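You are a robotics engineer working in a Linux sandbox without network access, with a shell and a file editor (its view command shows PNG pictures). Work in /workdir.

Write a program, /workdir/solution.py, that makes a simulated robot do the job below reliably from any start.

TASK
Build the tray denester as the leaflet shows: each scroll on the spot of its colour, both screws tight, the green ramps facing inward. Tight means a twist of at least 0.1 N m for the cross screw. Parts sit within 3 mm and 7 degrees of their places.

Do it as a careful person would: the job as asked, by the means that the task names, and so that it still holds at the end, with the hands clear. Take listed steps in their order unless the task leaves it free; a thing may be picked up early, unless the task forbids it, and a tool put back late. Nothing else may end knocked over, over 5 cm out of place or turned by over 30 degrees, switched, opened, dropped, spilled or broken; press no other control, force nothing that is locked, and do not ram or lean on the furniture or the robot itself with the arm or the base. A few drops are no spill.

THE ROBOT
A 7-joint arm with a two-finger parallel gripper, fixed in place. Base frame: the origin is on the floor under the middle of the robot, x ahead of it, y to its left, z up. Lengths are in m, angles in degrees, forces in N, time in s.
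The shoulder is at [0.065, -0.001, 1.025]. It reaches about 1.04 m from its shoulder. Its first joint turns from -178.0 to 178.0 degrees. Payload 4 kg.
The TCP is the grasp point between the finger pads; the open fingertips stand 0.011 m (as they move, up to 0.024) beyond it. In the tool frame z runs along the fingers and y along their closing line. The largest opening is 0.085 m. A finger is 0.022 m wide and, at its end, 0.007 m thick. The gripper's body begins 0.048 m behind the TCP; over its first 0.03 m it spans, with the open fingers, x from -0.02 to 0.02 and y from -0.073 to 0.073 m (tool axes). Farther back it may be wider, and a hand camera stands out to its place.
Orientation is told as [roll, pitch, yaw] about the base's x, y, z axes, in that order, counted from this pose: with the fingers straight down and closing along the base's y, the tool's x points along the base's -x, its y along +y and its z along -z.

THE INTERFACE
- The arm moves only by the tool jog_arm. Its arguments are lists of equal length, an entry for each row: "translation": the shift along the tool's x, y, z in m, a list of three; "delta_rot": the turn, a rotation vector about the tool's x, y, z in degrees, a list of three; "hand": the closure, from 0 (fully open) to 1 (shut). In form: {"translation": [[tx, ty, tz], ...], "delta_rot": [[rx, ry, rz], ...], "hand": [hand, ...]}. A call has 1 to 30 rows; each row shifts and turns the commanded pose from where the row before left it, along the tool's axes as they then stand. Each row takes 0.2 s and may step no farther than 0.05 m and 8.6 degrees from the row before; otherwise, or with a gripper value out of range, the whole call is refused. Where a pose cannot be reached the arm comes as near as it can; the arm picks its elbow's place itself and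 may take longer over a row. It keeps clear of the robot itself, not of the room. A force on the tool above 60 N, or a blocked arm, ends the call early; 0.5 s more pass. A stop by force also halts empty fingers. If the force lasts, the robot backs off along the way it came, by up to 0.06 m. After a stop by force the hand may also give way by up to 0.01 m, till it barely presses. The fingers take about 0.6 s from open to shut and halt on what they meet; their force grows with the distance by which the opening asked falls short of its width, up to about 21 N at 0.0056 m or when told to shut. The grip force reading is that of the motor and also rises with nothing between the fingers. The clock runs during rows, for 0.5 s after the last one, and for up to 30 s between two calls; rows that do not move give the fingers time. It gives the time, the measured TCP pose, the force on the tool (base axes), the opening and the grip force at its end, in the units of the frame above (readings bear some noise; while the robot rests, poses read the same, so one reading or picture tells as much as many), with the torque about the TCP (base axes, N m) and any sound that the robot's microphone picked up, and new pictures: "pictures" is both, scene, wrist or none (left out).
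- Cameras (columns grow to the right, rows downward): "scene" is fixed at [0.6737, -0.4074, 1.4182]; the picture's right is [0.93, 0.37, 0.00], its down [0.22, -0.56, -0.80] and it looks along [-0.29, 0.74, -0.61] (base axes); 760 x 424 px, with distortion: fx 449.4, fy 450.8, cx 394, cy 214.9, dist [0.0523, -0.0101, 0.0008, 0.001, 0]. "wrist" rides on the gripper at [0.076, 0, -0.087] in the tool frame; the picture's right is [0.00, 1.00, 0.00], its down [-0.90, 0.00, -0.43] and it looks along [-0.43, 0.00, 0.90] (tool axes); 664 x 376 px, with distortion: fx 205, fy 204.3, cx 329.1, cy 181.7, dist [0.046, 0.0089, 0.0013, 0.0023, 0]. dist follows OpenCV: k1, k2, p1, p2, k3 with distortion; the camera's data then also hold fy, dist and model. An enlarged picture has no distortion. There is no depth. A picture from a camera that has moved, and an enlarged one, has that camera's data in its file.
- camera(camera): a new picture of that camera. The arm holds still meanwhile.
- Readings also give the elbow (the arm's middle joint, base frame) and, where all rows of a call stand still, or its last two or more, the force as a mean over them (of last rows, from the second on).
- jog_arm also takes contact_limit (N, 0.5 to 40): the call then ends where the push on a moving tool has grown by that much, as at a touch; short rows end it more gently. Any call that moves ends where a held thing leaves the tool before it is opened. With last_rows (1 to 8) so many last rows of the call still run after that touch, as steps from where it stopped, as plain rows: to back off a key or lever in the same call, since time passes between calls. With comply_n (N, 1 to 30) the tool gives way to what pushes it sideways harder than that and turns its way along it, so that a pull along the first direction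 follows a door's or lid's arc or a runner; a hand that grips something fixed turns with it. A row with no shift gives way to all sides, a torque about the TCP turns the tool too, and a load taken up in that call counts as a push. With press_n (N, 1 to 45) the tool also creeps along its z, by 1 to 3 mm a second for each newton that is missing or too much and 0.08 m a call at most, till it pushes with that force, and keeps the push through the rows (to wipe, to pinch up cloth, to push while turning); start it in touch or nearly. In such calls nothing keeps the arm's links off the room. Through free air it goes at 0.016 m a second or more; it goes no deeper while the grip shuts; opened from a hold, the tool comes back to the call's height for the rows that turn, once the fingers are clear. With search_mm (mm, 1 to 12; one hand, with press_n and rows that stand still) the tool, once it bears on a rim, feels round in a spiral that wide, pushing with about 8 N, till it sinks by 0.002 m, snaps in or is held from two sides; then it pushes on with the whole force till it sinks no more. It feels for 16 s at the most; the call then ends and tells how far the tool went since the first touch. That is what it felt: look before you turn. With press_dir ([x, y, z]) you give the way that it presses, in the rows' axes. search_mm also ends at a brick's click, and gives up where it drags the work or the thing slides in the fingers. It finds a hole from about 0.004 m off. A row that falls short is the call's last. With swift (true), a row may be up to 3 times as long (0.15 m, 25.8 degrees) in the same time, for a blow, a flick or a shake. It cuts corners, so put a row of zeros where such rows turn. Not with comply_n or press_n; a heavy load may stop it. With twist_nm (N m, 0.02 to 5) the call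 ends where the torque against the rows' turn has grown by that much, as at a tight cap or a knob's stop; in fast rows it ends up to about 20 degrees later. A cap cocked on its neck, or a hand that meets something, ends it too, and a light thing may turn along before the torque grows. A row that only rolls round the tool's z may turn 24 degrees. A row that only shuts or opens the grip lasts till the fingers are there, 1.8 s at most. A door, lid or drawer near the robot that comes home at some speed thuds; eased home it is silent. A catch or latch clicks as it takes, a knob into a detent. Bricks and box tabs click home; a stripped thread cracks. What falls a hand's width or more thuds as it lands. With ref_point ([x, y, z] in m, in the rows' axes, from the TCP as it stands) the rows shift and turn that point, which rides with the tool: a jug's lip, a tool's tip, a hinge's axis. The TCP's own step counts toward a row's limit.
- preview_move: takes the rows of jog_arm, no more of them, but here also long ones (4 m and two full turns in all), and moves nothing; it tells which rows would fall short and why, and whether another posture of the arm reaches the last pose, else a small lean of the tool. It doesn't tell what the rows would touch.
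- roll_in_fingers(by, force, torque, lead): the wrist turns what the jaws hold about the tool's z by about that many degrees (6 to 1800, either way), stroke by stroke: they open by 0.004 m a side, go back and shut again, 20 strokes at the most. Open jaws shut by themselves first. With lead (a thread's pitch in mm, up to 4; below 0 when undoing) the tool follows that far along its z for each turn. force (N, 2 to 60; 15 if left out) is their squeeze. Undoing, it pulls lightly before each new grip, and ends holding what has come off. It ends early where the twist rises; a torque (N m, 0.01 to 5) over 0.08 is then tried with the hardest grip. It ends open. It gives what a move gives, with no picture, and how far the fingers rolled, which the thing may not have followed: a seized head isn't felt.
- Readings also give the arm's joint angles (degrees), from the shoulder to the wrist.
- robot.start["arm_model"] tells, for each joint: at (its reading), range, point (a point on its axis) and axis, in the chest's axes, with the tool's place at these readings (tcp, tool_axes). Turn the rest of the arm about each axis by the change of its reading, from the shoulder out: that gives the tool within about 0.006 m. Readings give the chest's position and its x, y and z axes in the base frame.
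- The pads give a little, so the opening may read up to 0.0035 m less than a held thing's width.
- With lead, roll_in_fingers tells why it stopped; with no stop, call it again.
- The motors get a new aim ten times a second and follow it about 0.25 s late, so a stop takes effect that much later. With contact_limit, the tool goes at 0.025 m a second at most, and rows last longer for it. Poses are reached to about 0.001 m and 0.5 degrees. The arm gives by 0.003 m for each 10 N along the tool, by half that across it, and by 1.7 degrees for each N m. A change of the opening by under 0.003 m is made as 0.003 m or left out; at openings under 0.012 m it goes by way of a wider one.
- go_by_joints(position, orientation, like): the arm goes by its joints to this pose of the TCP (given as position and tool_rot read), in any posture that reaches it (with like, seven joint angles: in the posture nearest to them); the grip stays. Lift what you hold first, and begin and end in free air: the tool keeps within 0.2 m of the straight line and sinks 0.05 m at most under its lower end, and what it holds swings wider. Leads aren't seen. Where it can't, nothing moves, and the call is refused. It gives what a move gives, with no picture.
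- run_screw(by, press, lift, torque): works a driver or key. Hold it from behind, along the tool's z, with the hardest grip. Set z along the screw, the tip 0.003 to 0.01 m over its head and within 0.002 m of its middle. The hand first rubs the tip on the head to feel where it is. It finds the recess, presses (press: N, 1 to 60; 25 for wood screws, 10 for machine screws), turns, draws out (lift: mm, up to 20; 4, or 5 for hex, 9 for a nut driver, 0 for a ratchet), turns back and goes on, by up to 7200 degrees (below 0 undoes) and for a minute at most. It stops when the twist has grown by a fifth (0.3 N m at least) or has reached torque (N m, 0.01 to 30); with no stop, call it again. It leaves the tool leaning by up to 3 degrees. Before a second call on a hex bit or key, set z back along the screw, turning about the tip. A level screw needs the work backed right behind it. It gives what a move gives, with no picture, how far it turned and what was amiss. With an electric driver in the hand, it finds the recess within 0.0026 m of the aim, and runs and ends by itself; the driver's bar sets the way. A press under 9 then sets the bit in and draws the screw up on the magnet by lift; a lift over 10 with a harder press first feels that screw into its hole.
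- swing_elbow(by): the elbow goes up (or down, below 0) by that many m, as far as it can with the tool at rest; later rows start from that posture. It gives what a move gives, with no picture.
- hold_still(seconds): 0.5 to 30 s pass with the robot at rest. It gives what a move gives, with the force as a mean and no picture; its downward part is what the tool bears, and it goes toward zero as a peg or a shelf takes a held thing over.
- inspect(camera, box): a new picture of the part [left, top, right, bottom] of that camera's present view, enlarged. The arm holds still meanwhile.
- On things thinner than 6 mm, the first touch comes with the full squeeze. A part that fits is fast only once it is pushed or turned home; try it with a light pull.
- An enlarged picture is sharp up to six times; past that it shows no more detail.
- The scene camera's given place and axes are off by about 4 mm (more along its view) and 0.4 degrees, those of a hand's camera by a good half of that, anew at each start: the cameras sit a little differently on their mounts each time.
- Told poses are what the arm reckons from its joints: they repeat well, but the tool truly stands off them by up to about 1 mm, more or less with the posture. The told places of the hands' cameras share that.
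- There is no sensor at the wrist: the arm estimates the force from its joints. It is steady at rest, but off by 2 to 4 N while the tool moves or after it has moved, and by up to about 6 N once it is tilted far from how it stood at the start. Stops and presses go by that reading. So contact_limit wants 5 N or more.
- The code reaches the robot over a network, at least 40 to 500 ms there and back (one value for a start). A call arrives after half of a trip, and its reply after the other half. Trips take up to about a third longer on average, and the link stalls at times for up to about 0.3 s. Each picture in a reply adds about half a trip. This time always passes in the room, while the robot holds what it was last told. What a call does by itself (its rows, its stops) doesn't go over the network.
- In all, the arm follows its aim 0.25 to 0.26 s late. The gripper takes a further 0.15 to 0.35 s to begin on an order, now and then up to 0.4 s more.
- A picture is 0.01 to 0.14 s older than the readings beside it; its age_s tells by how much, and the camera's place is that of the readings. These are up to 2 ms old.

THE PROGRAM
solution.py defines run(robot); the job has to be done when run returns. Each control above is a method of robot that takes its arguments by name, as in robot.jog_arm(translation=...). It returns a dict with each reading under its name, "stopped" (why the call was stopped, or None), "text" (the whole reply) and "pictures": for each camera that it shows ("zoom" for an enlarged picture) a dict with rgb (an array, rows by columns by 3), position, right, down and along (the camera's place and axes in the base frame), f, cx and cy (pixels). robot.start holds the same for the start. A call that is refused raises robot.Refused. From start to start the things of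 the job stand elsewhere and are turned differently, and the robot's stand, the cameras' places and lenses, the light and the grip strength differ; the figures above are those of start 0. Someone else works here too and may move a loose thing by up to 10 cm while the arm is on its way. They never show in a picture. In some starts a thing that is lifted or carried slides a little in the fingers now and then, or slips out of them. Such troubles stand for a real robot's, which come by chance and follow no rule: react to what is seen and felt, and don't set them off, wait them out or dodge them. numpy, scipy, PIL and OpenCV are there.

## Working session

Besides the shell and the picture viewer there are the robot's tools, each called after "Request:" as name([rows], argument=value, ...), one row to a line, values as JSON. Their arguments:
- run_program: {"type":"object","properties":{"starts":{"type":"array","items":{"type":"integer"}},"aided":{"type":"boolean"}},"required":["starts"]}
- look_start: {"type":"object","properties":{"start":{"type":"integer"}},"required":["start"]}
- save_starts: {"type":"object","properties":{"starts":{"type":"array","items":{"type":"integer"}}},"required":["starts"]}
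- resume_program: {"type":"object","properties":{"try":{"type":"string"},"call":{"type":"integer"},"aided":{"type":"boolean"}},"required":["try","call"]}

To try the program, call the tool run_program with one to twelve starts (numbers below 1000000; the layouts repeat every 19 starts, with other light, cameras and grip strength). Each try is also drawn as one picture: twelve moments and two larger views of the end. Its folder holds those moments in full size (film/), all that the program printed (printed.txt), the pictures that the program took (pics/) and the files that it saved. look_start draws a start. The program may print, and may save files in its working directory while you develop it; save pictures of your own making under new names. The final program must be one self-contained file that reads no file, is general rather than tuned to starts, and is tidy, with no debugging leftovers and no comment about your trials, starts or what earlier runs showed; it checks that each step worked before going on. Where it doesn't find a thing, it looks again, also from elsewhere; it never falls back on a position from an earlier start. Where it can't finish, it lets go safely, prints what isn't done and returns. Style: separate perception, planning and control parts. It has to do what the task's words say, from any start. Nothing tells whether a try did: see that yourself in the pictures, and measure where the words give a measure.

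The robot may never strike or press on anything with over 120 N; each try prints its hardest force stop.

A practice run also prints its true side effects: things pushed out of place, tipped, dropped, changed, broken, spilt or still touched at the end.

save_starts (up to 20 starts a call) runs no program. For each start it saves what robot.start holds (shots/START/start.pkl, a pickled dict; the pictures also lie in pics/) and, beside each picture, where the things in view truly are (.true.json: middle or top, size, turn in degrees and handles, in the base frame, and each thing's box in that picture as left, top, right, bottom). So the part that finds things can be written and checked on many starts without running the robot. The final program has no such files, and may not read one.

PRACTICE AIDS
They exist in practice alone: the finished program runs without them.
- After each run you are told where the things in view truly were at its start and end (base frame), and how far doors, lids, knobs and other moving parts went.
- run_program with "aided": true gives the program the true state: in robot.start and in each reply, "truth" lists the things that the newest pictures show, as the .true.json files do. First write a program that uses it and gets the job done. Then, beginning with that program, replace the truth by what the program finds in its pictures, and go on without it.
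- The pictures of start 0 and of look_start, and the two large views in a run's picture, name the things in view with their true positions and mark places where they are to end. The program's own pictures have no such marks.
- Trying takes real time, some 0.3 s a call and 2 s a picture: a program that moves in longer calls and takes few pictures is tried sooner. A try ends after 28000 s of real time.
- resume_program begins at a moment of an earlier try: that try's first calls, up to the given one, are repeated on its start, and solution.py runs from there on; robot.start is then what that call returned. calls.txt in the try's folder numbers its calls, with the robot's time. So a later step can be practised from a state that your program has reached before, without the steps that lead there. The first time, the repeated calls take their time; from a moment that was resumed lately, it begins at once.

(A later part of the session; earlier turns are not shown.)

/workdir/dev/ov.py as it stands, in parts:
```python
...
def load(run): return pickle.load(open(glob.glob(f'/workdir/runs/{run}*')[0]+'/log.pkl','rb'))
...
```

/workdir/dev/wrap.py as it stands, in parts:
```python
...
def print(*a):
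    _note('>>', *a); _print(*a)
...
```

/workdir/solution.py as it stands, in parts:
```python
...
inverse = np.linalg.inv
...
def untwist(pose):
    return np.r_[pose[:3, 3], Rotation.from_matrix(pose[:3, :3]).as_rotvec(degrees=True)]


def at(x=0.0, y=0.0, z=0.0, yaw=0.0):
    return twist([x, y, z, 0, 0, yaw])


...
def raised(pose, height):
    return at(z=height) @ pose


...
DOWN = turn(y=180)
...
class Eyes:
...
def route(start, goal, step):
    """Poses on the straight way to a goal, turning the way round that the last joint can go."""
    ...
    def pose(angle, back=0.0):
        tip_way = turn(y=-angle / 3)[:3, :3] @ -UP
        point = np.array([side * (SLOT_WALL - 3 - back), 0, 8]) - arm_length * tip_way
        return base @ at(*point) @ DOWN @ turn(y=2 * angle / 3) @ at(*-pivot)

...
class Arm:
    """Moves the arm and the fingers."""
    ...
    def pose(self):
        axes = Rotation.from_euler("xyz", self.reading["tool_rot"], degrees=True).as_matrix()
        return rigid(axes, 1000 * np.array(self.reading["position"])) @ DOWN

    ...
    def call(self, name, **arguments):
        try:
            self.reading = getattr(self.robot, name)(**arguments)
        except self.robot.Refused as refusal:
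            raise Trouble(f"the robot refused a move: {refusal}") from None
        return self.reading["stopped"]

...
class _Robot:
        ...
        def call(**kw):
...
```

View /workdir/start0/pics/000_scene.png

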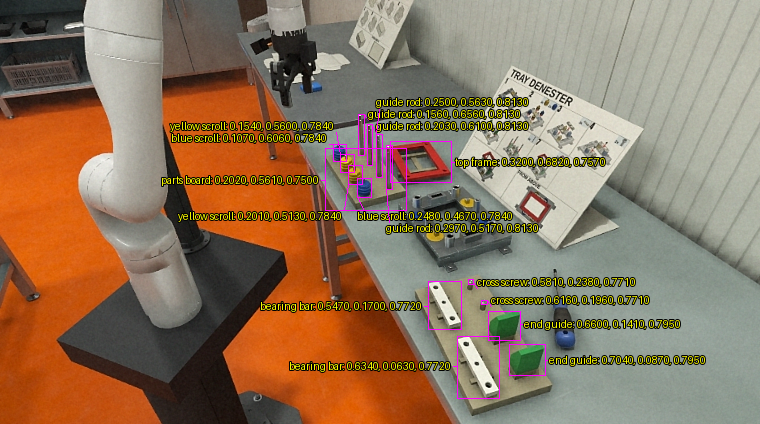

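```bash
cd /workdir; head -c 2500 runs/022_start2/calls.txt; echo; for s in 0 1 2; do echo start $s; grep -E "feel<insert|>>" runs/022_start$s/log.txt | cut -c1-120; done; python - <<'E'
import json,glob
for f in glob.glob('/workdir/shots/2/pics/*scene*.true.json'): 
    for t in json.load(open(f)) if isinstance(json.load(open(f)),list) else json.load(open(f))['things']: print({k:t[k] for k in t if k not in('box',)})
E
```

```text
1 1.4 s swing_elbow
2 1.4 s camera
3 7.4 s jog_arm
4 7.4 s camera
5 11.2 s jog_arm
6 11.3 s inspect
7 12.7 s jog_arm
8 12.7 s inspect
9 15.9 s jog_arm
10 16.0 s inspect
11 19.0 s jog_arm
12 19.0 s inspect
13 20.6 s jog_arm
14 20.6 s inspect
15 23.8 s jog_arm
16 25.2 s jog_arm
17 25.9 s jog_arm
18 26.7 s jog_arm
19 28.8 s jog_arm
20 30.6 s jog_arm
21 32.1 s jog_arm
22 32.1 s camera
23 39.1 s jog_arm
24 39.1 s camera
25 45.5 s jog_arm
26 47.0 s swing_elbow
27 47.0 s inspect
28 48.2 s jog_arm
29 51.1 s jog_arm
30 52.8 s jog_arm
31 54.6 s jog_arm
32 60.6 s jog_arm
33 60.6 s inspect
34 61.6 s jog_arm
35 63.4 s jog_arm
36 64.9 s jog_arm
37 64.9 s inspect
38 65.8 s jog_arm
39 67.5 s jog_arm
40 68.6 s jog_arm
41 68.7 s inspect
42 69.5 s jog_arm
43 70.3 s jog_arm
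44 72.0 s jog_arm
45 73.2 s jog_arm
46 73.2 s inspect
47 74.1 s jog_arm
48 74.8 s jog_arm
49 76.8 s jog_arm
50 78.4 s jog_arm
51 80.1 s jog_arm
52 80.2 s inspect
53 81.7 s jog_arm
54 86.6 s jog_arm
55 86.7 s camera
56 91.9 s jog_arm
57 92.0 s inspect
58 93.1 s jog_arm
59 93.9 s jog_arm
60 97.0 s jog_arm
61 98.7 s jog_arm
62 100.5 s jog_arm
63 106.2 s jog_arm
64 106.3 s inspect
65 107.1 s jog_arm
66 107.9 s jog_arm
67 109.6 s jog_arm
68 111.0 s jog_arm
69 111.0 s inspect
70 111.9 s jog_arm
71 112.7 s jog_arm
72 114.3 s jog_arm
73 115.5 s jog_arm
74 115.5 s inspect
75 116.4 s jog_arm
76 117.2 s jog_arm
77 118.9 s jog_arm
78 120.3 s jog_arm
79 120.3 s inspect
80 121.1 s jog_arm
81 123.4 s jog_arm
82 124.5 s jog_arm
83 126.3 s jog_arm
84 126.3 s inspect
85 127.8 s jog_arm
86 132.2 s jog_arm
87 132.2 s camera
88 137.2 s jog_arm
89 137.3 s inspect
90 138.4 s jog_arm
91 139.2 s jog_arm
92 142.3 s jog_arm
93 144.0 s jog_arm
94 145.8 s jog_arm
95 152.2 s jog_arm
96 152.2 s inspect
97 153.0 s jog_arm
98 155.0 s jog_arm
99 156.6 s jog_arm
100 158.3 s jog_arm
101 158.4 s inspect
102 159.9 s jog_arm
103 164.5 s jog_arm
104 164.5 s camera
105 169.5 s jog_arm
106 169.6 s inspect
107 170.7 s jog_arm
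108 171.5 s jog_arm
109 174.7 s jog_arm
110 176.5 s jog_arm
111 178.3 s jog_arm
112 184.5 s jog_arm
113 184.5 s inspect
114 185.5 s jog_arm
115 186.3 s jog_arm
116 188.4 s jog_arm
117 189.6 s jog_arm
118 191.4 s jog_arm
119 191.4 s inspect
120 192.8 s jog_arm
121 192.9 s camera
122 200.4 s jog_arm
123 200.5 s camera
124 205.6 s jog_arm
125 205.6 s inspect
126 206.9 s jog_arm
127 210.3 s jog_arm
128 211.5 s jog_arm
129 213.3 s jog_arm
130 217.6 s jog_arm
131 221.8 s jog_arm
132 221.8 s inspect
133 222.7 s jog_arm
134 223.4 s jo
start 0
34 t73  feel<insert [564.4, 451.7, 801.7] [0.2, 0.4, -10.0] w35.3 F [-0.9, 0.9, 4.6] j3,7 -0.4 128.4   
52 t111  feel<insert [508.4, 508.0, 802.7] [0.1, 0.0, -10.4] w35.3 F [0.5, 1.1, 6.2] j3,7 -1.1 120.7   
68 t148  feel<insert [474.7, 361.2, 802.3] [0.2, 0.1, -10.4] w35.3 F [-1.3, 0.4, 5.2] j3,7 -3.0 126.8   
86 t187  feel<insert [418.0, 418.2, 802.5] [-0.4, 0.4, -10.2] w35.3 F [1.0, 0.3, 2.4] j3,7 -3.8 118.0 STOP stopped in ro
107 t232  feel<insert [536.7, 480.1, 827.1] [0.1, 0.9, -45.0] w22.0 F [1.1, 0.3, 6.6] j3,7 -12.0 86.0   
125 t272  feel<insert [445.1, 389.2, 825.9] [0.2, 0.1, -44.8] w22.0 F [-0.2, 0.0, 4.3] j3,7 -17.5 78.4   
141 t307  feel<insert [535.9, 479.8, 844.6] [0.1, 1.2, -135.6] w10.4 F [0.0, 1.1, 1.1] j3,7 3.6 0.6 STOP stopped in row 
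166 t364  feel<insert [445.7, 389.6, 845.1] [0.0, 1.6, -135.3] w10.4 F [0.0, 0.8, 0.8] j3,7 23.9 14.9 STOP stopped in ro
>> longer 4.405261408520573 [ -0.56969881  -0.5223225  167.69576386] 0.4502794037091679
>> run None 716.0 7.448568105910795
>> run None 716.0 5.3207517065890215
>> run the twist has grown 50.0 0.8289827980390783
>> longer 3.5739867291629253 [ -2.25953661  -0.20817203 168.02599529] 1.0079456717055508
>> run None 513.0 8.385201804309872
>> run None 726.0 6.0966434509889496
>> run the twist has grown 212.0 0.8193256843851486
267 t844  feel<insert [432.3, 495.1, 829.4] [0.3, -1.5, 135.0] w40.0 F [-1.9, -0.6, 6.1] j3,7 14.4 -88.8   
285 t883  feel<insert [550.9, 374.7, 829.1] [0.3, -1.0, -45.2] w40.0 F [2.1, 3.6, 3.0] j3,7 -18.5 86.6   
302 t918  feel<insert [586.1, 416.7, 888.0] [0.3, -1.3, -135.1] w11.9 F [-2.2, 1.0, 4.5] j3,7 -0.8 6.2   
318 t952  feel<insert [472.3, 530.3, 888.4] [0.6, -1.1, -135.2] w11.9 F [0.3, 2.0, 4.4] j3,7 -1.1 -7.9   
334 t986  feel<insert [510.6, 342.3, 888.5] [0.4, -1.2, -135.3] w11.9 F [-0.1, 0.9, 4.6] j3,7 -0.4 6.9   
350 t1020  feel<insert [397.0, 455.0, 888.8] [0.2, -1.1, -135.0] w11.9 F [-0.5, -0.9, 4.4] j3,7 -3.3 -10.0   
369 t1056  feel<insert [453.0, 397.3, 910.9] [-0.4, 0.3, -44.9] w24.1 F [1.3, 1.3, 2.8] j3,7 -19.9 80.1   
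start 1
34 t81  feel<insert [719.4, 20.0, 803.1] [-0.1, 0.3, -55.8] w35.3 F [-1.7, 0.3, 6.2] j3,7 -8.3 118.9   
51 t122  feel<insert [720.3, 98.6, 803.5] [0.2, -0.1, -55.5] w35.3 F [-0.6, -0.8, 4.8] j3,7 -10.9 111.3   
68 t163  feel<insert [591.5, 19.0, 803.0] [-0.3, 0.4, -55.4] w35.3 F [-0.6, -0.4, 1.9] j3,7 -12.2 113.9 STOP stopped in 
86 t204  feel<insert [591.7, 99.4, 803.2] [0.0, -0.1, -55.5] w35.3 F [-2.6, -0.4, 7.2] j3,7 -12.0 105.2   
108 t255  feel<insert [719.5, 58.8, 825.3] [0.0, 0.4, -90.0] w22.1 F [-1.7, 0.5, 5.3] j3,7 -6.9 82.3   
125 t296  feel<insert [591.4, 60.6, 826.2] [-0.1, 0.2, -90.1] w22.1 F [-1.8, 0.0, 6.4] j3,7 -11.7 75.7   
142 t334  feel<insert [718.0, 59.4, 845.5] [-0.2, 1.3, -179.9] w10.6 F [-3.1, 0.7, 6.9] j3,7 7.6 -1.5   
169 t402  feel<insert [590.4, 59.5, 845.8] [0.1, 1.4, 179.5] w10.9 F [-1.6, 0.5, 6.2] j3,7 0.9 -6.6   
>> longer 4.652153491093259 [-6.87045655e-01 -1.16492801e-01  1.67047742e+02] 0.10810080576342883
>> run the bit has left its recess 163.0 1.8147994470961066
>> run it turns freely and follows no thread 443.0 5.305700155584532
>> longer 8.274644877696005 [-4.88790959e+00  9.51064827e-02  1.63025169e+02] 3.0330970684228404
>> run None 806.0 8.137273987516096
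>> run None 736.0 6.065735192640204
>> run the twist has grown 20.0 0.794956859295894
260 t797  feel<insert [655.2, 144.8, 831.2] [-0.4, -0.1, 89.8] w39.9 F [-0.1, 1.5, 4.9] j3,7 16.5 -94.6   
277 t837  feel<insert [654.9, -25.7, 829.8] [0.1, -0.9, 89.7] w39.9 F [-0.7, 0.6, 3.4] j3,7 16.7 -77.2   
294 t876  feel<insert [709.3, -20.5, 889.5] [0.1, -0.3, 179.7] w11.9 F [-1.5, 1.2, 4.6] j3,7 -1.5 1.0   
310 t912  feel<insert [709.8, 139.3, 890.6] [-0.1, -0.5, 179.8] w11.9 F [-0.9, 1.0, 4.5] j3,7 -2.9 -13.1   
327 t950  feel<insert [601.0, -20.2, 889.8] [-0.2, -0.7, 179.7] w11.9 F [-1.7, 0.2, 6.0] j3,7 -0.7 1.8   
343 t988  feel<insert [601.3, 139.8, 889.9] [0.1, 5.1, 179.7] w11.9 F [-1.2, -0.8, 3.8] j3,7 -1.2 -17.2   
360 t1025  feel<insert [601.3, 57.2, 913.7] [1.2, 12.0, -90.3] w24.1 F [-1.7, 0.9, 6.3] j3,7 -21.8 85.0   
start 2
35 t63  feel<insert [530.9, 417.8, 810.6] [-0.4, -0.1, -10.2] w35.1 F [0.2, -0.4, 0.5] j3,7 -12.9 121.2 STOP stopped in 
39 t68  feel<insert [530.7, 417.6, 810.9] [-0.2, -0.5, -9.9] w35.1 F [-1.0, -0.6, 1.1] j3,7 -13.2 121.0 STOP stopped in 
44 t72  feel<insert [531.0, 418.1, 811.6] [-0.1, -0.3, -9.9] w35.1 F [1.2, -0.7, 1.2] j3,7 -13.6 121.0 STOP stopped in r
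49 t77  feel<insert [530.1, 417.0, 802.0] [0.0, -0.1, -9.6] w35.1 F [0.8, -1.9, 4.9] j3,7 -14.0 121.1   
67 t110  feel<insert [473.8, 474.4, 810.0] [-0.5, 0.1, -10.2] w35.1 F [-0.6, 0.8, 1.2] j3,7 -15.6 112.6 STOP stopped in 
72 t114  feel<insert [473.5, 474.5, 810.3] [-0.4, -0.4, -10.2] w35.1 F [0.3, -1.1, 0.5] j3,7 -15.7 112.1 STOP stopped in
77 t119  feel<insert [473.5, 474.5, 809.9] [-0.4, -0.4, -10.2] w35.1 F [0.1, 0.3, 1.8] j3,7 -15.9 111.9 STOP stopped in 
81 t123  feel<insert [472.8, 473.7, 801.8] [-0.4, -0.3, -10.3] w35.1 F [1.9, -2.0, 2.5] j3,7 -16.2 111.7 STOP stopped in
98 t155  feel<insert [438.8, 326.5, 801.9] [0.1, 0.2, -10.3] w35.1 F [1.2, -3.5, 7.0] j3,7 -16.3 116.3   
116 t188  feel<insert [382.5, 383.3, 802.7] [-0.4, -0.2, -10.0] w35.1 F [0.5, -1.1, 1.5] j3,7 -19.4 104.3 STOP stopped i
135 t225  feel<insert [500.9, 447.4, 825.7] [-0.2, -0.1, -44.5] w22.1 F [-1.6, -1.1, 6.1] j3,7 -13.2 83.3   
153 t259  feel<insert [410.8, 356.0, 826.1] [-0.2, -0.1, -44.9] w22.1 F [-2.1, -1.2, 7.2] j3,7 -15.8 78.2   
171 t288  feel<insert [500.4, 445.3, 845.7] [-0.2, 1.6, -134.7] w10.4 F [-1.4, -0.5, 5.1] j3,7 3.1 1.9   
198 t342  feel<insert [419.1, 363.5, 855.3] [0.0, -6.7, -135.4] w10.9 F [0.1, -0.8, 2.4] j3,7 1.5 0.3 STOP stopped in ro
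202 t347  feel<insert [418.7, 362.5, 855.4] [-0.4, -5.5, -134.8] w10.9 F [0.0, -1.1, 0.1] j3,7 0.9 0.9 STOP stopped in r
206 t352  feel<insert [420.8, 363.4, 854.9] [-0.4, -5.0, -134.3] w10.9 F [0.6, 0.1, 1.5] j3,7 0.6 1.4 STOP stopped in ro
>> The cross screw doesn't show in its seat.
>> longer 4.974255365179488 [-4.67739565e-01 -5.98122094e-02  1.66724474e+02] 0.26588397889050164
>> run the bit has left its recess 125.0 4.5385610555615585
>> run the bit has slid off the head 0.0 -5.126516514125569
>> longer 5.423746369630294 [ 10.21985291  -0.75123214 165.47642513] -3.134837999005025
>> run the twist has grown 0.0 21.586063795463815
>> run no touch within 4 cm 0.0 -15.133891258219933
291 t592  feel<insert [395.0, 459.9, 829.5] [0.1, -0.6, 134.8] w40.0 F [-2.2, 1.2, 5.0] j3,7 12.6 -90.4   
307 t622  feel<insert [515.6, 339.1, 829.5] [-0.2, -1.0, 134.9] w40.0 F [-1.6, 3.1, 3.3] j3,7 14.4 -71.3   
324 t652  feel<insert [550.1, 381.3, 889.9] [-0.1, -0.5, -135.0] w12.0 F [-0.2, 0.4, 5.7] j3,7 -4.4 5.3   
341 t682  feel<insert [436.5, 494.4, 888.9] [0.0, -0.4, -134.8] w12.0 F [-0.3, 1.2, 4.2] j3,7 -6.7 -10.4   
359 t713  feel<insert [474.8, 306.4, 888.6] [0.0, -0.4, -134.7] w12.0 F [-1.7, -0.4, 3.8] j3,7 -5.3 6.0   
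376 t743  feel<insert [361.2, 418.6, 889.1] [-0.1, -0.7, -134.9] w12.0 F [-1.8, -0.6, 5.4] j3,7 -8.3 -13.5   
394 t772  feel<insert [417.4, 363.6, 911.3] [0.4, -0.2, -45.2] w23.9 F [-0.2, -0.9, 4.3] j3,7 -26.6 75.0   
{'name': 'blue scroll', 'centre': [0.027, 0.59, 0.784], 'size': [0.036, 0.036, 0.048], 'yaw': -44.0, 'tilt': 0, 'foot_top_z': [0.76, 0.808]}
{'name': 'blue scroll', 'centre': [0.169, 0.452, 0.784], 'size': [0.036, 0.036, 0.048], 'yaw': -44.0, 'tilt': 0, 'foot_top_z': [0.76, 0.808]}
{'name': 'yellow scroll', 'centre': [0.074, 0.544, 0.784], 'size': [0.036, 0.036, 0.048], 'yaw': -44.0, 'tilt': 0, 'foot_top_z': [0.76, 0.808]}
{'name': 'yellow scroll', 'centre': [0.121, 0.498, 0.784], 'size': [0.036, 0.036, 0.048], 'yaw': -44.0, 'tilt': 0, 'foot_top_z': [0.76, 0.808]}
{'name': 'guide rod', 'centre': [0.075, 0.64, 0.813], 'size': [0.012, 0.012, 0.141], 'yaw': -44.0, 'tilt': 0, 'foot_top_z': [0.743, 0.884]}
{'name': 'guide rod', 'centre': [0.123, 0.594, 0.813], 'size': [0.012, 0.012, 0.141], 'yaw': -44.0, 'tilt': 0, 'foot_top_z': [0.743, 0.884]}
{'name': 'guide rod', 'centre': [0.17, 0.548, 0.813], 'size': [0.012, 0.012, 0.141], 'yaw': -44.0, 'tilt': 0, 'foot_top_z': [0.743, 0.884]}
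{'name': 'guide rod', 'centre': [0.217, 0.502, 0.813], 'size': [0.012, 0.012, 0.141], 'yaw': -44.0, 'tilt': 0, 'foot_top_z': [0.743, 0.884]}
{'name': 'bearing bar', 'centre': [0.496, 0.123, 0.772], 'size': [0.106, 0.022, 0.01], 'yaw': -44.0, 'tilt': 0, 'foot_top_z': [0.767, 0.777]}
{'name': 'end guide', 'centre': [0.612, 0.108, 0.795], 'size': [0.024, 0.04, 0.066], 'yaw': -44.0, 'tilt': 0, 'foot_top_z': [0.762, 0.828]}
{'name': 'bearing bar', 'centre': [0.594, 0.027, 0.772], 'size': [0.106, 0.022, 0.01], 'yaw': -44.0, 'tilt': 0, 'foot_top_z': [0.767, 0.777]}
{'name': 'end guide', 'centre': [0.662, 0.059, 0.795], 'size': [0.024, 0.04, 0.066], 'yaw': -44.0, 'tilt': 0, 'foot_top_z': [0.762, 0.828]}
{'name': 'top frame', 'centre': [0.317, 0.626, 0.757], 'size': [0.188, 0.132, 0.01], 'yaw': -50.0, 'tilt': 0, 'foot_top_z': [0.752, 0.762]}
{'name': 'cross screw', 'centre': [0.523, 0.195, 0.771], 'size': [0.011, 0.011, 0.02], 'yaw': -44.0, 'tilt': 0, 'foot_top_z': [0.761, 0.781]}
{'name': 'cross screw', 'centre': [0.562, 0.157, 0.771], 'size': [0.011, 0.011, 0.02], 'yaw': -44.0, 'tilt': 0, 'foot_top_z': [0.761, 0.781]}
{'name': 'parts board', 'centre': [0.122, 0.546, 0.75], 'size': [0.26, 0.14, 0.02], 'yaw': -44.0, 'tilt': 0, 'foot_top_z': [0.74, 0.76]}
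```

```bash
cd /workdir; cat > /tmp/x1.py <<'E'

def run(robot):
    arm = Arm(robot); cmd = [arm.pose]
    def go(goal, step, **o):
        poses = route(cmd[0], goal, step)
        rows = np.array([untwist(inverse(a) @ b) for a, b in zip([cmd[0]] + poses, poses)])
        for batch in np.array_split(rows, -(-len(rows) // 30)):
            s = arm.call("jog_arm", translation=(batch[:, :3] / 1000).tolist(), delta_rot=batch[:, 3:].tolist(), hand=[0.5] * len(batch), **o)
            if s: print('STOP', s)
        cmd[0] = goal
    def err(goal): return np.round(np.r_[arm.pose[:3, 3] - goal[:3, 3], untwist(arm.pose @ inverse(goal))[3:]], 1).tolist()
    for x, y, yaw in ((529, 418, -10), (440, 330, -45), (500, 445, -135), (395, 460, 135)):
        top = at(x, y, 900, yaw) @ DOWN
        go(raised(top, 60), 30); go(top, 30); print('pose', x, y, yaw, err(top), arm.reading['joint angles'])
        for d in (10, 15, 20, 25, 30):
            go(raised(top, -d), 3); print('  ff', d, err(raised(top, -d)))
        go(top, 6); print('  up', err(top))
        bias = np.zeros(3)
        for d in (10, 15, 20, 25, 30):
            g = raised(top, -d); go(at(*bias) @ g, 3, **({'contact_limit': 8} if d > 20 else {})); print('  fb', d, err(g), bias.round(1).tolist()); bias -= (arm.pose[:3, 3] - g[:3, 3])
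        go(top, 6); bias = np.zeros(3)
        for d in (5, 7, 9, 11, 13, 30):
            g = raised(top, -d); go(at(*bias) @ g, 3, **({'contact_limit': 8} if d > 20 else {})); print('  f2', d, err(g), bias.round(1).tolist()); bias -= 0.7 * (arm.pose[:3, 3] - g[:3, 3])
E
cat src/a* src/b* src/d* src/e* /tmp/x1.py > solution.py
```

```text
(no output)
```

Request:
run_program(starts=[2])

```text
start 2: the program ran to its end; ended at 97 s after 80 calls; force stops 0; side effects: none; picture: runs/023_start2/film.png
truly, at the start (base frame, m): blue scroll middle [0.027, 0.59, 0.784], turned -44.0 degrees; blue scroll middle [0.169, 0.452, 0.784], turned -44.0 degrees; yellow scroll middle [0.074, 0.544, 0.784], turned -44.0 degrees; yellow scroll middle [0.121, 0.498, 0.784], turned -44.0 degrees; guide rod middle [0.075, 0.64, 0.813], turned -44.0 degrees; guide rod middle [0.123, 0.594, 0.813], turned -44.0 degrees; guide rod middle [0.17, 0.548, 0.813], turned -44.0 degrees; guide rod middle [0.217, 0.502, 0.813], turned -44.0 degrees; bearing bar middle [0.496, 0.123, 0.772], turned -44.0 degrees; end guide middle [0.612, 0.108, 0.795], turned -44.0 degrees; bearing bar middle [0.594, 0.027, 0.772], turned -44.0 degrees; end guide middle [0.662, 0.059, 0.795], turned -44.0 degrees; top frame middle [0.317, 0.626, 0.757], turned -50.0 degrees; cross screw middle [0.523, 0.195, 0.771], turned -44.0 degrees; cross screw middle [0.562, 0.157, 0.771], turned -44.0 degrees; parts board middle [0.122, 0.546, 0.75], turned -44.0 degrees
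truly, at the end (base frame, m): blue scroll middle [0.027, 0.59, 0.784], turned -44.0 degrees; blue scroll middle [0.169, 0.452, 0.784], turned -44.0 degrees; yellow scroll middle [0.074, 0.544, 0.784], turned -44.0 degrees; yellow scroll middle [0.121, 0.498, 0.784], turned -44.0 degrees; guide rod middle [0.075, 0.64, 0.813], turned -44.0 degrees; guide rod middle [0.123, 0.594, 0.813], turned -44.0 degrees; guide rod middle [0.17, 0.548, 0.813], turned -44.0 degrees; guide rod middle [0.217, 0.502, 0.813], turned -44.0 degrees; bearing bar middle [0.496, 0.123, 0.772], turned -44.0 degrees; end guide middle [0.612, 0.108, 0.795], turned -44.0 degrees; bearing bar middle [0.594, 0.027, 0.772], turned -44.0 degrees; end guide middle [0.662, 0.059, 0.795], turned -44.0 degrees; top frame middle [0.317, 0.626, 0.757], turned -50.0 degrees; cross screw middle [0.523, 0.195, 0.771], turned -44.0 degrees; cross screw middle [0.562, 0.157, 0.771], turned -44.0 degrees; hoop rest middle [0.317, 0.626, 0.746], turned -50.0 degrees
.6]
  fb 20 [0.0, -0.3, 0.2, 0.2, 0.2, 0.1] [-0.2, 0.3, -0.8]
  fb 25 [-0.1, 0.6, 0.0, 0.2, 0.2, 0.1] [-0.2, 0.6, -1.0]
  fb 30 [0.1, 0.0, 0.0, 0.2, 0.2, 0.1] [-0.1, 0.0, -1.0]
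  f2 5 [0.0, -0.2, 0.9, 0.2, 0.2, 0.1] [0.0, 0.0, 0.0]
  f2 7 [0.0, -0.3, 0.5, 0.2, 0.2, 0.1] [0.0, 0.1, -0.6]
  f2 9 [0.0, -0.1, 0.0, 0.2, 0.2, 0.1] [0.0, 0.4, -1.0]
  f2 11 [-0.1, -0.3, -0.3, 0.2, 0.2, 0.1] [0.0, 0.4, -1.0]
  f2 13 [-0.2, 0.8, -0.3, 0.2, 0.2, 0.1] [0.1, 0.6, -0.8]
  f2 30 [0.5, -0.1, 0.0, 0.2, 0.2, 0.1] [0.2, 0.1, -0.6]
pose 500 445 -135 [-0.2, 0.1, 1.7, 0.1, 0.1, -0.1] [45.5, 50.0, 0.9, 55.4, -0.8, 74.5, 0.2]
  ff 10 [-0.1, 0.1, 1.4, 0.1, 0.1, -0.1]
  ff 15 [0.1, -0.4, 1.7, 0.1, 0.1, -0.1]
  ff 20 [0.1, -0.2, 1.9, 0.1, 0.1, -0.1]
  ff 25 [0.1, -0.1, 0.7, 0.1, 0.1, -0.1]
  ff 30 [0.0, -0.1, 1.2, 0.1, 0.1, -0.1]
  up [0.4, -0.3, 1.6, 0.1, -0.0, -0.1]
  fb 10 [-0.2, 0.0, 1.1, 0.1, 0.1, -0.1] [0.0, 0.0, 0.0]
  fb 15 [0.7, -0.1, -0.2, 0.1, 0.1, -0.1] [0.2, 0.0, -1.1]
  fb 20 [0.0, 0.0, 1.1, 0.1, 0.1, -0.1] [-0.5, 0.1, -0.9]
  fb 25 [-0.2, 0.3, -0.4, 0.1, 0.1, -0.1] [-0.5, 0.1, -2.0]
  fb 30 [0.2, -0.5, 0.0, 0.1, 0.1, -0.1] [-0.3, -0.2, -1.6]
  f2 5 [0.4, 0.4, 2.0, 0.1, 0.1, -0.1] [0.0, 0.0, 0.0]
  f2 7 [0.2, -0.2, -0.1, 0.1, 0.1, -0.1] [-0.3, -0.3, -1.4]
  f2 9 [0.4, 0.1, 0.9, 0.1, -0.0, -0.1] [-0.4, -0.1, -1.3]
  f2 11 [-0.8, -0.2, -0.7, 0.1, 0.1, -0.1] [-0.7, -0.2, -2.0]
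  f2 13 [0.7, -0.5, 0.2, 0.1, 0.1, -0.1] [-0.1, -0.1, -1.5]
  f2 30 [0.1, 0.2, -0.3, 0.1, 0.1, -0.1] [-0.6, 0.3, -1.6]
pose 395 460 135 [0.4, -0.4, 1.5, 0.0, 0.3, -0.1] [65.0, 43.0, 21.8, 72.1, -16.1, 68.1, -87.5]
  ff 10 [0.2, -0.4, 1.1, -0.1, 0.4, -0.1]
  ff 15 [0.2, -0.2, 1.3, -0.1, 0.4, -0.1]
  ff 20 [0.3, -0.1, 1.4, -0.1, 0.4, -0.1]
  ff 25 [0.7, -0.1, 1.4, -0.1, 0.4, -0.1]
  ff 30 [0.7, 0.0, 1.2, -0.1, 0.4, -0.1]
  up [0.3, 0.0, 2.0, -0.1, 0.2, -0.1]
  fb 10 [0.1, -0.4, 1.1, -0.1, 0.4, -0.1] [0.0, 0.0, 0.0]
  fb 15 [0.3, 0.9, 0.8, 0.0, 0.3, -0.1] [-0.1, 0.4, -1.1]
  fb 20 [0.1, -0.3, -0.6, 0.0, 0.3, -0.1] [-0.4, -0.5, -1.9]
  fb 25 [0.4, 0.1, 0.4, 0.0, 0.3, -0.1] [-0.5, -0.2, -1.3]
  fb 30 [-0.7, -0.4, -0.3, -0.1, 0.3, -0.1] [-0.9, -0.3, -1.7]
  f2 5 [0.2, -0.2, 1.4, -0.1, 0.4, -0.1] [0.0, 0.0, 0.0]
  f2 7 [0.4, -0.3, 0.0, -0.1, 0.4, -0.1] [-0.1, 0.1, -1.0]
  f2 9 [0.2, -0.4, 0.1, -0.1, 0.4, -0.1] [-0.4, 0.4, -1.0]
  f2 11 [0.7, 1.0, 0.4, 0.0, 0.3, -0.1] [-0.6, 0.6, -1.0]
  f2 13 [-0.9, -0.2, -0.1, -0.1, 0.4, -0.1] [-1.0, -0.1, -1.3]
  f2 30 [0.2, -0.9, 0.0, -0.1, 0.4, -0.1] [-0.4, 0.1, -1.3]
```

```bash
cd /workdir; head -40 runs/023_start2/printed.txt
```

```text
pose 529 418 -10 [-0.4, -0.4, 1.0, -0.1, -0.1, -0.0] [31.0, 53.3, -27.5, 54.0, 22.5, 77.1, 116.4]
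  ff 10 [0.2, -0.8, -0.3, -0.1, 0.0, 0.0]
  ff 15 [-0.3, -0.7, 0.1, -0.1, -0.1, 0.1]
  ff 20 [-0.5, -0.6, -0.2, -0.1, -0.1, 0.1]
  ff 25 [-0.5, -0.3, 0.6, -0.1, -0.1, 0.1]
  ff 30 [-0.5, -0.3, 0.5, -0.1, -0.1, 0.1]
  up [-0.5, -0.4, 0.6, -0.0, -0.1, 0.1]
  fb 10 [-0.5, -0.5, -0.1, -0.1, -0.1, 0.1] [0.0, 0.0, 0.0]
  fb 15 [0.3, -0.4, 0.7, -0.1, -0.1, -0.0] [0.5, 0.5, 0.1]
  fb 20 [-0.4, 0.4, -0.2, -0.1, -0.1, -0.0] [0.2, 0.9, -0.6]
  fb 25 [0.2, -0.3, 0.0, -0.1, -0.1, -0.0] [0.6, 0.5, -0.4]
  fb 30 [-0.1, -0.2, 0.1, -0.1, -0.1, 0.1] [0.4, 0.8, -0.4]
  f2 5 [-0.3, -0.2, 0.6, -0.1, -0.1, -0.0] [0.0, 0.0, 0.0]
  f2 7 [-0.3, -0.5, 0.2, -0.1, -0.1, 0.1] [0.2, 0.1, -0.4]
  f2 9 [0.4, 0.0, -0.1, -0.1, -0.1, 0.1] [0.4, 0.5, -0.6]
  f2 11 [0.4, 0.3, -0.6, -0.1, -0.1, 0.1] [0.1, 0.5, -0.5]
  f2 13 [-0.6, 0.3, 0.5, -0.1, -0.1, 0.1] [-0.1, 0.3, -0.1]
  f2 30 [0.3, -0.5, 0.0, -0.1, -0.1, -0.0] [0.3, 0.1, -0.4]
pose 440 330 -45 [0.2, 0.2, 0.0, 0.2, 0.2, 0.1] [27.0, 36.3, -22.5, 86.7, 14.8, 60.0, 82.1]
  ff 10 [0.4, 0.1, 1.0, 0.2, 0.2, 0.1]
  ff 15 [0.2, 0.1, 0.9, 0.2, 0.2, 0.1]
  ff 20 [0.3, 0.5, 0.8, 0.2, 0.2, 0.1]
  ff 25 [0.2, 0.0, 0.9, 0.2, 0.2, 0.1]
  ff 30 [0.1, 0.2, 1.0, 0.2, 0.2, 0.1]
  up [0.1, -0.3, 1.0, 0.3, 0.1, 0.1]
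  fb 10 [0.3, -0.1, 0.6, 0.2, 0.2, 0.1] [0.0, 0.0, 0.0]
  fb 15 [-0.1, -0.2, 0.2, 0.2, 0.2, 0.1] [-0.3, 0.1, -0.6]
  fb 20 [0.0, -0.3, 0.2, 0.2, 0.2, 0.1] [-0.2, 0.3, -0.8]
  fb 25 [-0.1, 0.6, 0.0, 0.2, 0.2, 0.1] [-0.2, 0.6, -1.0]
  fb 30 [0.1, 0.0, 0.0, 0.2, 0.2, 0.1] [-0.1, 0.0, -1.0]
  f2 5 [0.0, -0.2, 0.9, 0.2, 0.2, 0.1] [0.0, 0.0, 0.0]
  f2 7 [0.0, -0.3, 0.5, 0.2, 0.2, 0.1] [0.0, 0.1, -0.6]
  f2 9 [0.0, -0.1, 0.0, 0.2, 0.2, 0.1] [0.0, 0.4, -1.0]
  f2 11 [-0.1, -0.3, -0.3, 0.2, 0.2, 0.1] [0.0, 0.4, -1.0]
  f2 13 [-0.2, 0.8, -0.3, 0.2, 0.2, 0.1] [0.1, 0.6, -0.8]
  f2 30 [0.5, -0.1, 0.0, 0.2, 0.2, 0.1] [0.2, 0.1, -0.6]
pose 500 445 -135 [-0.2, 0.1, 1.7, 0.1, 0.1, -0.1] [45.5, 50.0, 0.9, 55.4, -0.8, 74.5, 0.2]
  ff 10 [-0.1, 0.1, 1.4, 0.1, 0.1, -0.1]
  ff 15 [0.1, -0.4, 1.7, 0.1, 0.1, -0.1]
  ff 20 [0.1, -0.2, 1.9, 0.1, 0.1, -0.1]
```

```bash
cd /workdir; for s in 0 1 2; do echo start $s; grep -E "fit look_at_held|^base" runs/022_start$s/log.txt | cut -c20-95; done; grep -rh "commanded pose now" runs/0[01]*/printed.txt | head -2 | cut -c1-600
```

```text
start 0
 BLUE pic 10 sup 0.80 d [-0.4, 1.0, -0.2, 0.3, -0.2, -0.0] at [565.1, 452.8,
 YELLOW pic 14 sup 0.75 d [-0.2, -0.1, -0.0, 0.3, -0.4, -0.0] at [508.7, 508
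 YELLOW pic 14 sup 0.66 d [-1.0, 0.1, 0.7, 0.0, -5.4, 0.0] at [511.2, 508.0,
 YELLOW pic 18 sup 0.79 d [0.2, 0.0, -0.2, 0.1, -0.3, -0.0] at [474.5, 362.8
 YELLOW pic 18 sup 0.79 d [0.2, 0.0, -0.2, 0.2, -0.3, -0.0] at [474.5, 362.8
 BLUE pic 22 sup 0.82 d [0.0, -0.1, -0.0, 0.0, -0.2, -0.0] at [417.4, 416.8,
 BAR pic 27 sup 0.91 d [0.1, -0.3, 0.2, 0.0, -0.2, 0.2] at [536.4, 479.6, 83
 BAR pic 31 sup 0.93 d [0.4, 2.1, -0.1, 0.1, -0.2, 0.1] at [448.4, 392.8, 83
 WHOLE_SCREW pic 35 sup 0.91 d [0.5, 0.9, -0.3, -0.0, -1.3, -0.0] at [537.3,
 WHOLE_SCREW pic 39 sup 0.90 d [0.5, 0.9, -0.3, 0.1, -1.5, -0.0] at [445.9, 
 DRIVER pic 44 sup 0.69 d [0.5, 0.1, 0.7, 0.6, -0.5, 0.0] at [548.8, 466.5, 
 DRIVER pic 44 sup 0.69 d [0.2, 0.0, 1.4, 0.6, -0.4, 0.0] at [548.9, 466.4, 
 DRIVER pic 48 sup 0.66 d [-0.2, -0.1, 0.3, -0.1, -0.6, -0.0] at [460.6, 376
 DRIVER pic 48 sup 0.66 d [-0.2, -0.1, 0.3, -0.1, -0.6, -0.0] at [460.6, 376
 GUIDE pic 54 sup 0.71 d [-0.8, 0.6, 1.0, 0.3, 1.4, 0.1] at [435.2, 491.3, 7
 GUIDE pic 54 sup 0.72 d [-1.1, 0.5, 1.5, 0.2, 1.9, 0.0] at [435.1, 491.3, 7
 GUIDE pic 58 sup 0.77 d [-0.5, -0.1, 0.1, 0.0, 0.8, 0.0] at [547.5, 377.9, 
 GUIDE pic 58 sup 0.77 d [-0.3, -0.0, -0.2, 0.1, 0.6, 0.0] at [547.5, 377.9,
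 ROD pic 62 sup 0.63 d [-0.0, 1.4, 0.6, -0.2, 1.0, 0.0] at [588.7, 415.5, 80
 ROD pic 62 sup 0.48 d [-9.5, 0.3, 13.0, -1.0, 8.3, 0.1] at [591.6, 417.8, 7
 ROD pic 66 sup 0.83 d [-0.3, 1.1, 0.6, 0.2, 1.1, 0.0] at [474.0, 531.3, 808
 ROD pic 70 sup 0.78 d [-0.5, 1.1, 1.1, 0.4, 0.9, -0.1] at [509.7, 340.8, 80
 ROD pic 70 sup 0.76 d [-3.1, 1.0, 3.9, 0.4, 2.1, -0.0] at [509.4, 340.6, 80
 ROD pic 74 sup 0.81 d [-0.7, 0.3, 0.6, 0.1, 0.9, 0.0] at [397.3, 453.9, 809
 FRAME pic 79 sup 0.59 d [0.3, 0.6, 1.2, -0.5, -0.0, 0.2] at [491.0, 435.5, 
 FRAME pic 79 sup 0.61 d [0.2, 0.7, 0.6, -0.2, -0.0, 0.1] at [491.1, 435.5, 
5, 769.9, 0.0, -0.0, -45.222] mount [78.367, 4.105, -91.521, -20.264, -20.60
start 1
 BLUE pic 10 sup 0.91 d [-0.1, -0.4, -0.5, -0.1, -0.2, 0.0] at [719.3, 19.7,
 YELLOW pic 14 sup 0.84 d [0.1, -0.0, -0.4, 0.1, -0.2, -0.0] at [720.0, 99.0
 YELLOW pic 18 sup 0.84 d [-0.0, -0.1, -0.2, -0.1, -0.2, -0.0] at [592.7, 21
 BLUE pic 22 sup 0.87 d [0.0, -0.4, -0.4, -0.1, -0.1, 0.0] at [591.7, 100.1,
 BAR pic 28 sup 0.93 d [-0.0, -0.5, -0.3, -0.0, -0.1, 0.0] at [719.7, 59.0, 
 BAR pic 32 sup 0.95 d [-0.0, -0.8, -0.3, -0.1, 0.0, 0.1] at [592.0, 59.9, 8
 WHOLE_SCREW pic 36 sup 0.89 d [0.4, -1.0, -0.4, -0.1, -1.3, -0.0] at [719.6
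 WHOLE_SCREW pic 40 sup 0.94 d [0.5, -0.4, -0.7, -0.2, -1.3, -0.0] at [590.4
 DRIVER pic 45 sup 0.55 d [-0.0, -0.2, 0.3, 0.4, -0.1, 0.0] at [718.4, 41.5,
 DRIVER pic 45 sup 0.61 d [2.0, -0.7, -0.5, 0.1, -2.0, 0.0] at [718.4, 38.4,
 DRIVER pic 48 sup 0.51 d [0.4, -0.0, -1.0, -0.1, -0.8, -0.0] at [591.2, 40.
 DRIVER pic 48 sup 0.60 d [3.8, -0.3, -3.8, -0.2, -2.9, -0.0] at [591.3, 38.
 GUIDE pic 54 sup 0.78 d [-1.0, -1.1, 0.5, -0.2, 0.6, 0.1] at [657.1, 140.1,
 GUIDE pic 54 sup 0.74 d [-1.3, -1.1, 0.9, -0.1, 1.0, 0.1] at [657.1, 140.1,
 GUIDE pic 58 sup 0.97 d [-0.9, -0.5, 0.7, -0.3, 1.0, 0.0] at [654.9, -19.9,
 ROD pic 62 sup 0.84 d [-0.1, 0.1, 0.0, -0.0, 0.5, -0.0] at [711.0, -20.1, 8
 ROD pic 66 sup 0.80 d [-0.1, -0.3, 0.0, -0.1, 0.4, -0.0] at [711.9, 139.3, 
 ROD pic 66 sup 0.80 d [0.8, -0.2, -1.0, -0.1, 0.1, -0.0] at [712.2, 139.3, 
 ROD pic 70 sup 0.84 d [0.1, -0.9, -0.4, -0.1, 0.3, 0.0] at [602.0, -19.8, 8
 ROD pic 74 sup 0.86 d [-0.2, -0.2, 0.3, 0.0, 0.7, 0.0] at [602.6, 140.7, 80
 FRAME pic 79 sup 0.76 d [-0.3, -0.1, -1.3, 0.9, 0.3, -0.1] at [654.0, 59.2,
 FRAME pic 79 sup 0.76 d [-0.3, -0.1, -1.2, 0.8, 0.3, -0.1] at [654.0, 59.2,
41, 770.5, -0.0, -0.0, -90.37] mount [74.52, 1.674, -86.522, -19.847, -19.69
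start 2
 BLUE pic 10 sup 0.86 d [-0.4, -0.9, -0.1, -0.2, 0.1, -0.0] at [529.0, 417.2
 BLUE pic 11 sup 0.86 d [-0.0, -0.1, 0.0, 0.1, -0.1, 0.0] at [527.3, 417.5, 
 BLUE pic 12 sup 0.86 d [0.0, -0.0, -0.0, 0.0, -0.0, 0.0] at [527.9, 418.7, 
 BLUE pic 13 sup 0.88 d [-0.0, -0.0, 0.0, 0.0, 0.0, 0.0] at [529.4, 418.0, 7
 YELLOW pic 17 sup 0.87 d [-0.6, -0.8, -0.2, -0.1, 0.1, -0.0] at [472.7, 473
 YELLOW pic 18 sup 0.88 d [0.0, -0.1, -0.0, 0.1, 0.1, -0.0] at [471.0, 474.3
 YELLOW pic 19 sup 0.88 d [-0.0, 0.0, -0.0, -0.1, -0.1, -0.0] at [470.6, 474
 YELLOW pic 20 sup 0.85 d [0.0, -0.0, 0.0, 0.0, 0.0, -0.0] at [472.8, 474.1,
 YELLOW pic 24 sup 0.88 d [-0.5, -0.6, -0.4, -0.1, 0.1, -0.0] at [438.1, 325
 BLUE pic 28 sup 0.88 d [-0.3, -1.1, -0.2, -0.3, 0.2, -0.0] at [381.0, 380.4
 BAR pic 33 sup 0.96 d [-1.0, -1.6, -0.2, -0.1, 0.2, -0.0] at [499.3, 443.2,
 BAR pic 37 sup 0.96 d [-0.3, -1.7, -0.0, -0.2, 0.2, 0.1] at [409.4, 353.7, 
 WHOLE_SCREW pic 41 sup 0.94 d [0.1, -0.3, -0.9, 0.1, -1.0, 0.0] at [500.4, 
 WHOLE_SCREW pic 45 sup 0.74 d [-1.0, -1.0, -0.1, 0.2, -0.2, 0.0] at [408.3,
 WHOLE_SCREW pic 45 sup 0.85 d [-8.5, -1.0, 8.3, 0.0, 6.4, 0.0] at [405.2, 3
 WHOLE_SCREW pic 46 sup 0.88 d [-0.3, -0.5, 0.5, 0.2, -1.0, 0.2] at [408.3, 
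 WHOLE_SCREW pic 47 sup 0.90 d [-0.2, -0.1, 0.5, -0.1, -0.3, 0.0] at [409.0,
 DRIVER pic 52 sup 0.55 d [0.2, -0.3, 0.1, 0.3, -0.3, 0.0] at [513.0, 432.0,
 DRIVER pic 52 sup 0.62 d [-2.6, -0.7, 5.5, 0.2, 0.5, -0.0] at [513.5, 431.6
 DRIVER pic 55 sup 0.62 d [2.2, -0.6, -1.5, 0.1, 1.4, -0.0] at [417.9, 345.8
 DRIVER pic 55 sup 0.77 d [1.4, -0.9, -1.0, -0.1, 3.4, 0.0] at [414.7, 349.1
 GUIDE pic 60 sup 0.64 d [-0.8, -0.8, 0.1, 0.4, 0.3, -0.1] at [399.1, 457.3,
 GUIDE pic 60 sup 0.71 d [-2.6, -0.7, 2.5, -0.0, 2.5, 0.0] at [398.8, 457.1,
 GUIDE pic 64 sup 0.95 d [-1.6, -1.1, 1.4, -0.3, 1.0, 0.0] at [511.8, 345.5,
 ROD pic 68 sup 0.85 d [-0.1, -1.3, -0.6, -0.5, 0.3, -0.0] at [549.6, 381.0,
 ROD pic 72 sup 0.85 d [0.4, -0.3, -0.1, -0.3, 0.2, -0.0] at [437.4, 495.7, 
 ROD pic 76 sup 0.90 d [-1.2, -0.7, 0.6, -0.5, 0.6, -0.0] at [473.6, 305.5, 
 ROD pic 80 sup 0.82 d [0.1, -1.0, -0.5, -0.3, 0.4, 0.0] at [359.8, 418.3, 8
 FRAME pic 85 sup 0.65 d [-0.9, -0.8, -0.6, 0.4, 0.3, 0.1] at [456.0, 399.1,
 FRAME pic 85 sup 0.62 d [-0.4, -1.2, 2.3, -1.2, 0.1, 0.3] at [455.6, 399.1,
407, 769.801, 0.001, 0.0, -44.954] mount [74.28, -1.137, -90.421, -20.048, -
go [0.5736 0.1935 0.775 ] err [-0.5 -0.6  9.1] rot [-0.06  0.08  0.07] F [-0.1, 1.3, 2.3] T [-0.27, -0.1, -0.05] stopped in row 7: the force on the tool changed by as much as was asked; the commanded pose now lies on the row's line, as far along as the tool got [25.0, 48.5, 8.0, 83.7, -8.0, 48.5, 114.5] t 189.0
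go [0.4469 0.389  0.8395] err [ 0.3 -0.3  5.8] rot [-0.21 -0.07 -0.07] F [1.0, 1.3, 2.5] T [-0.19, 0.17, 0.0] stopped in row 9: the force on the tool changed by as much as was asked; the commanded pose now lies on the row's line, as far along as the tool got [49.0, 43.3, 6.9, 81.0, -5.5, 56.2, 93.8] t 209.1
```

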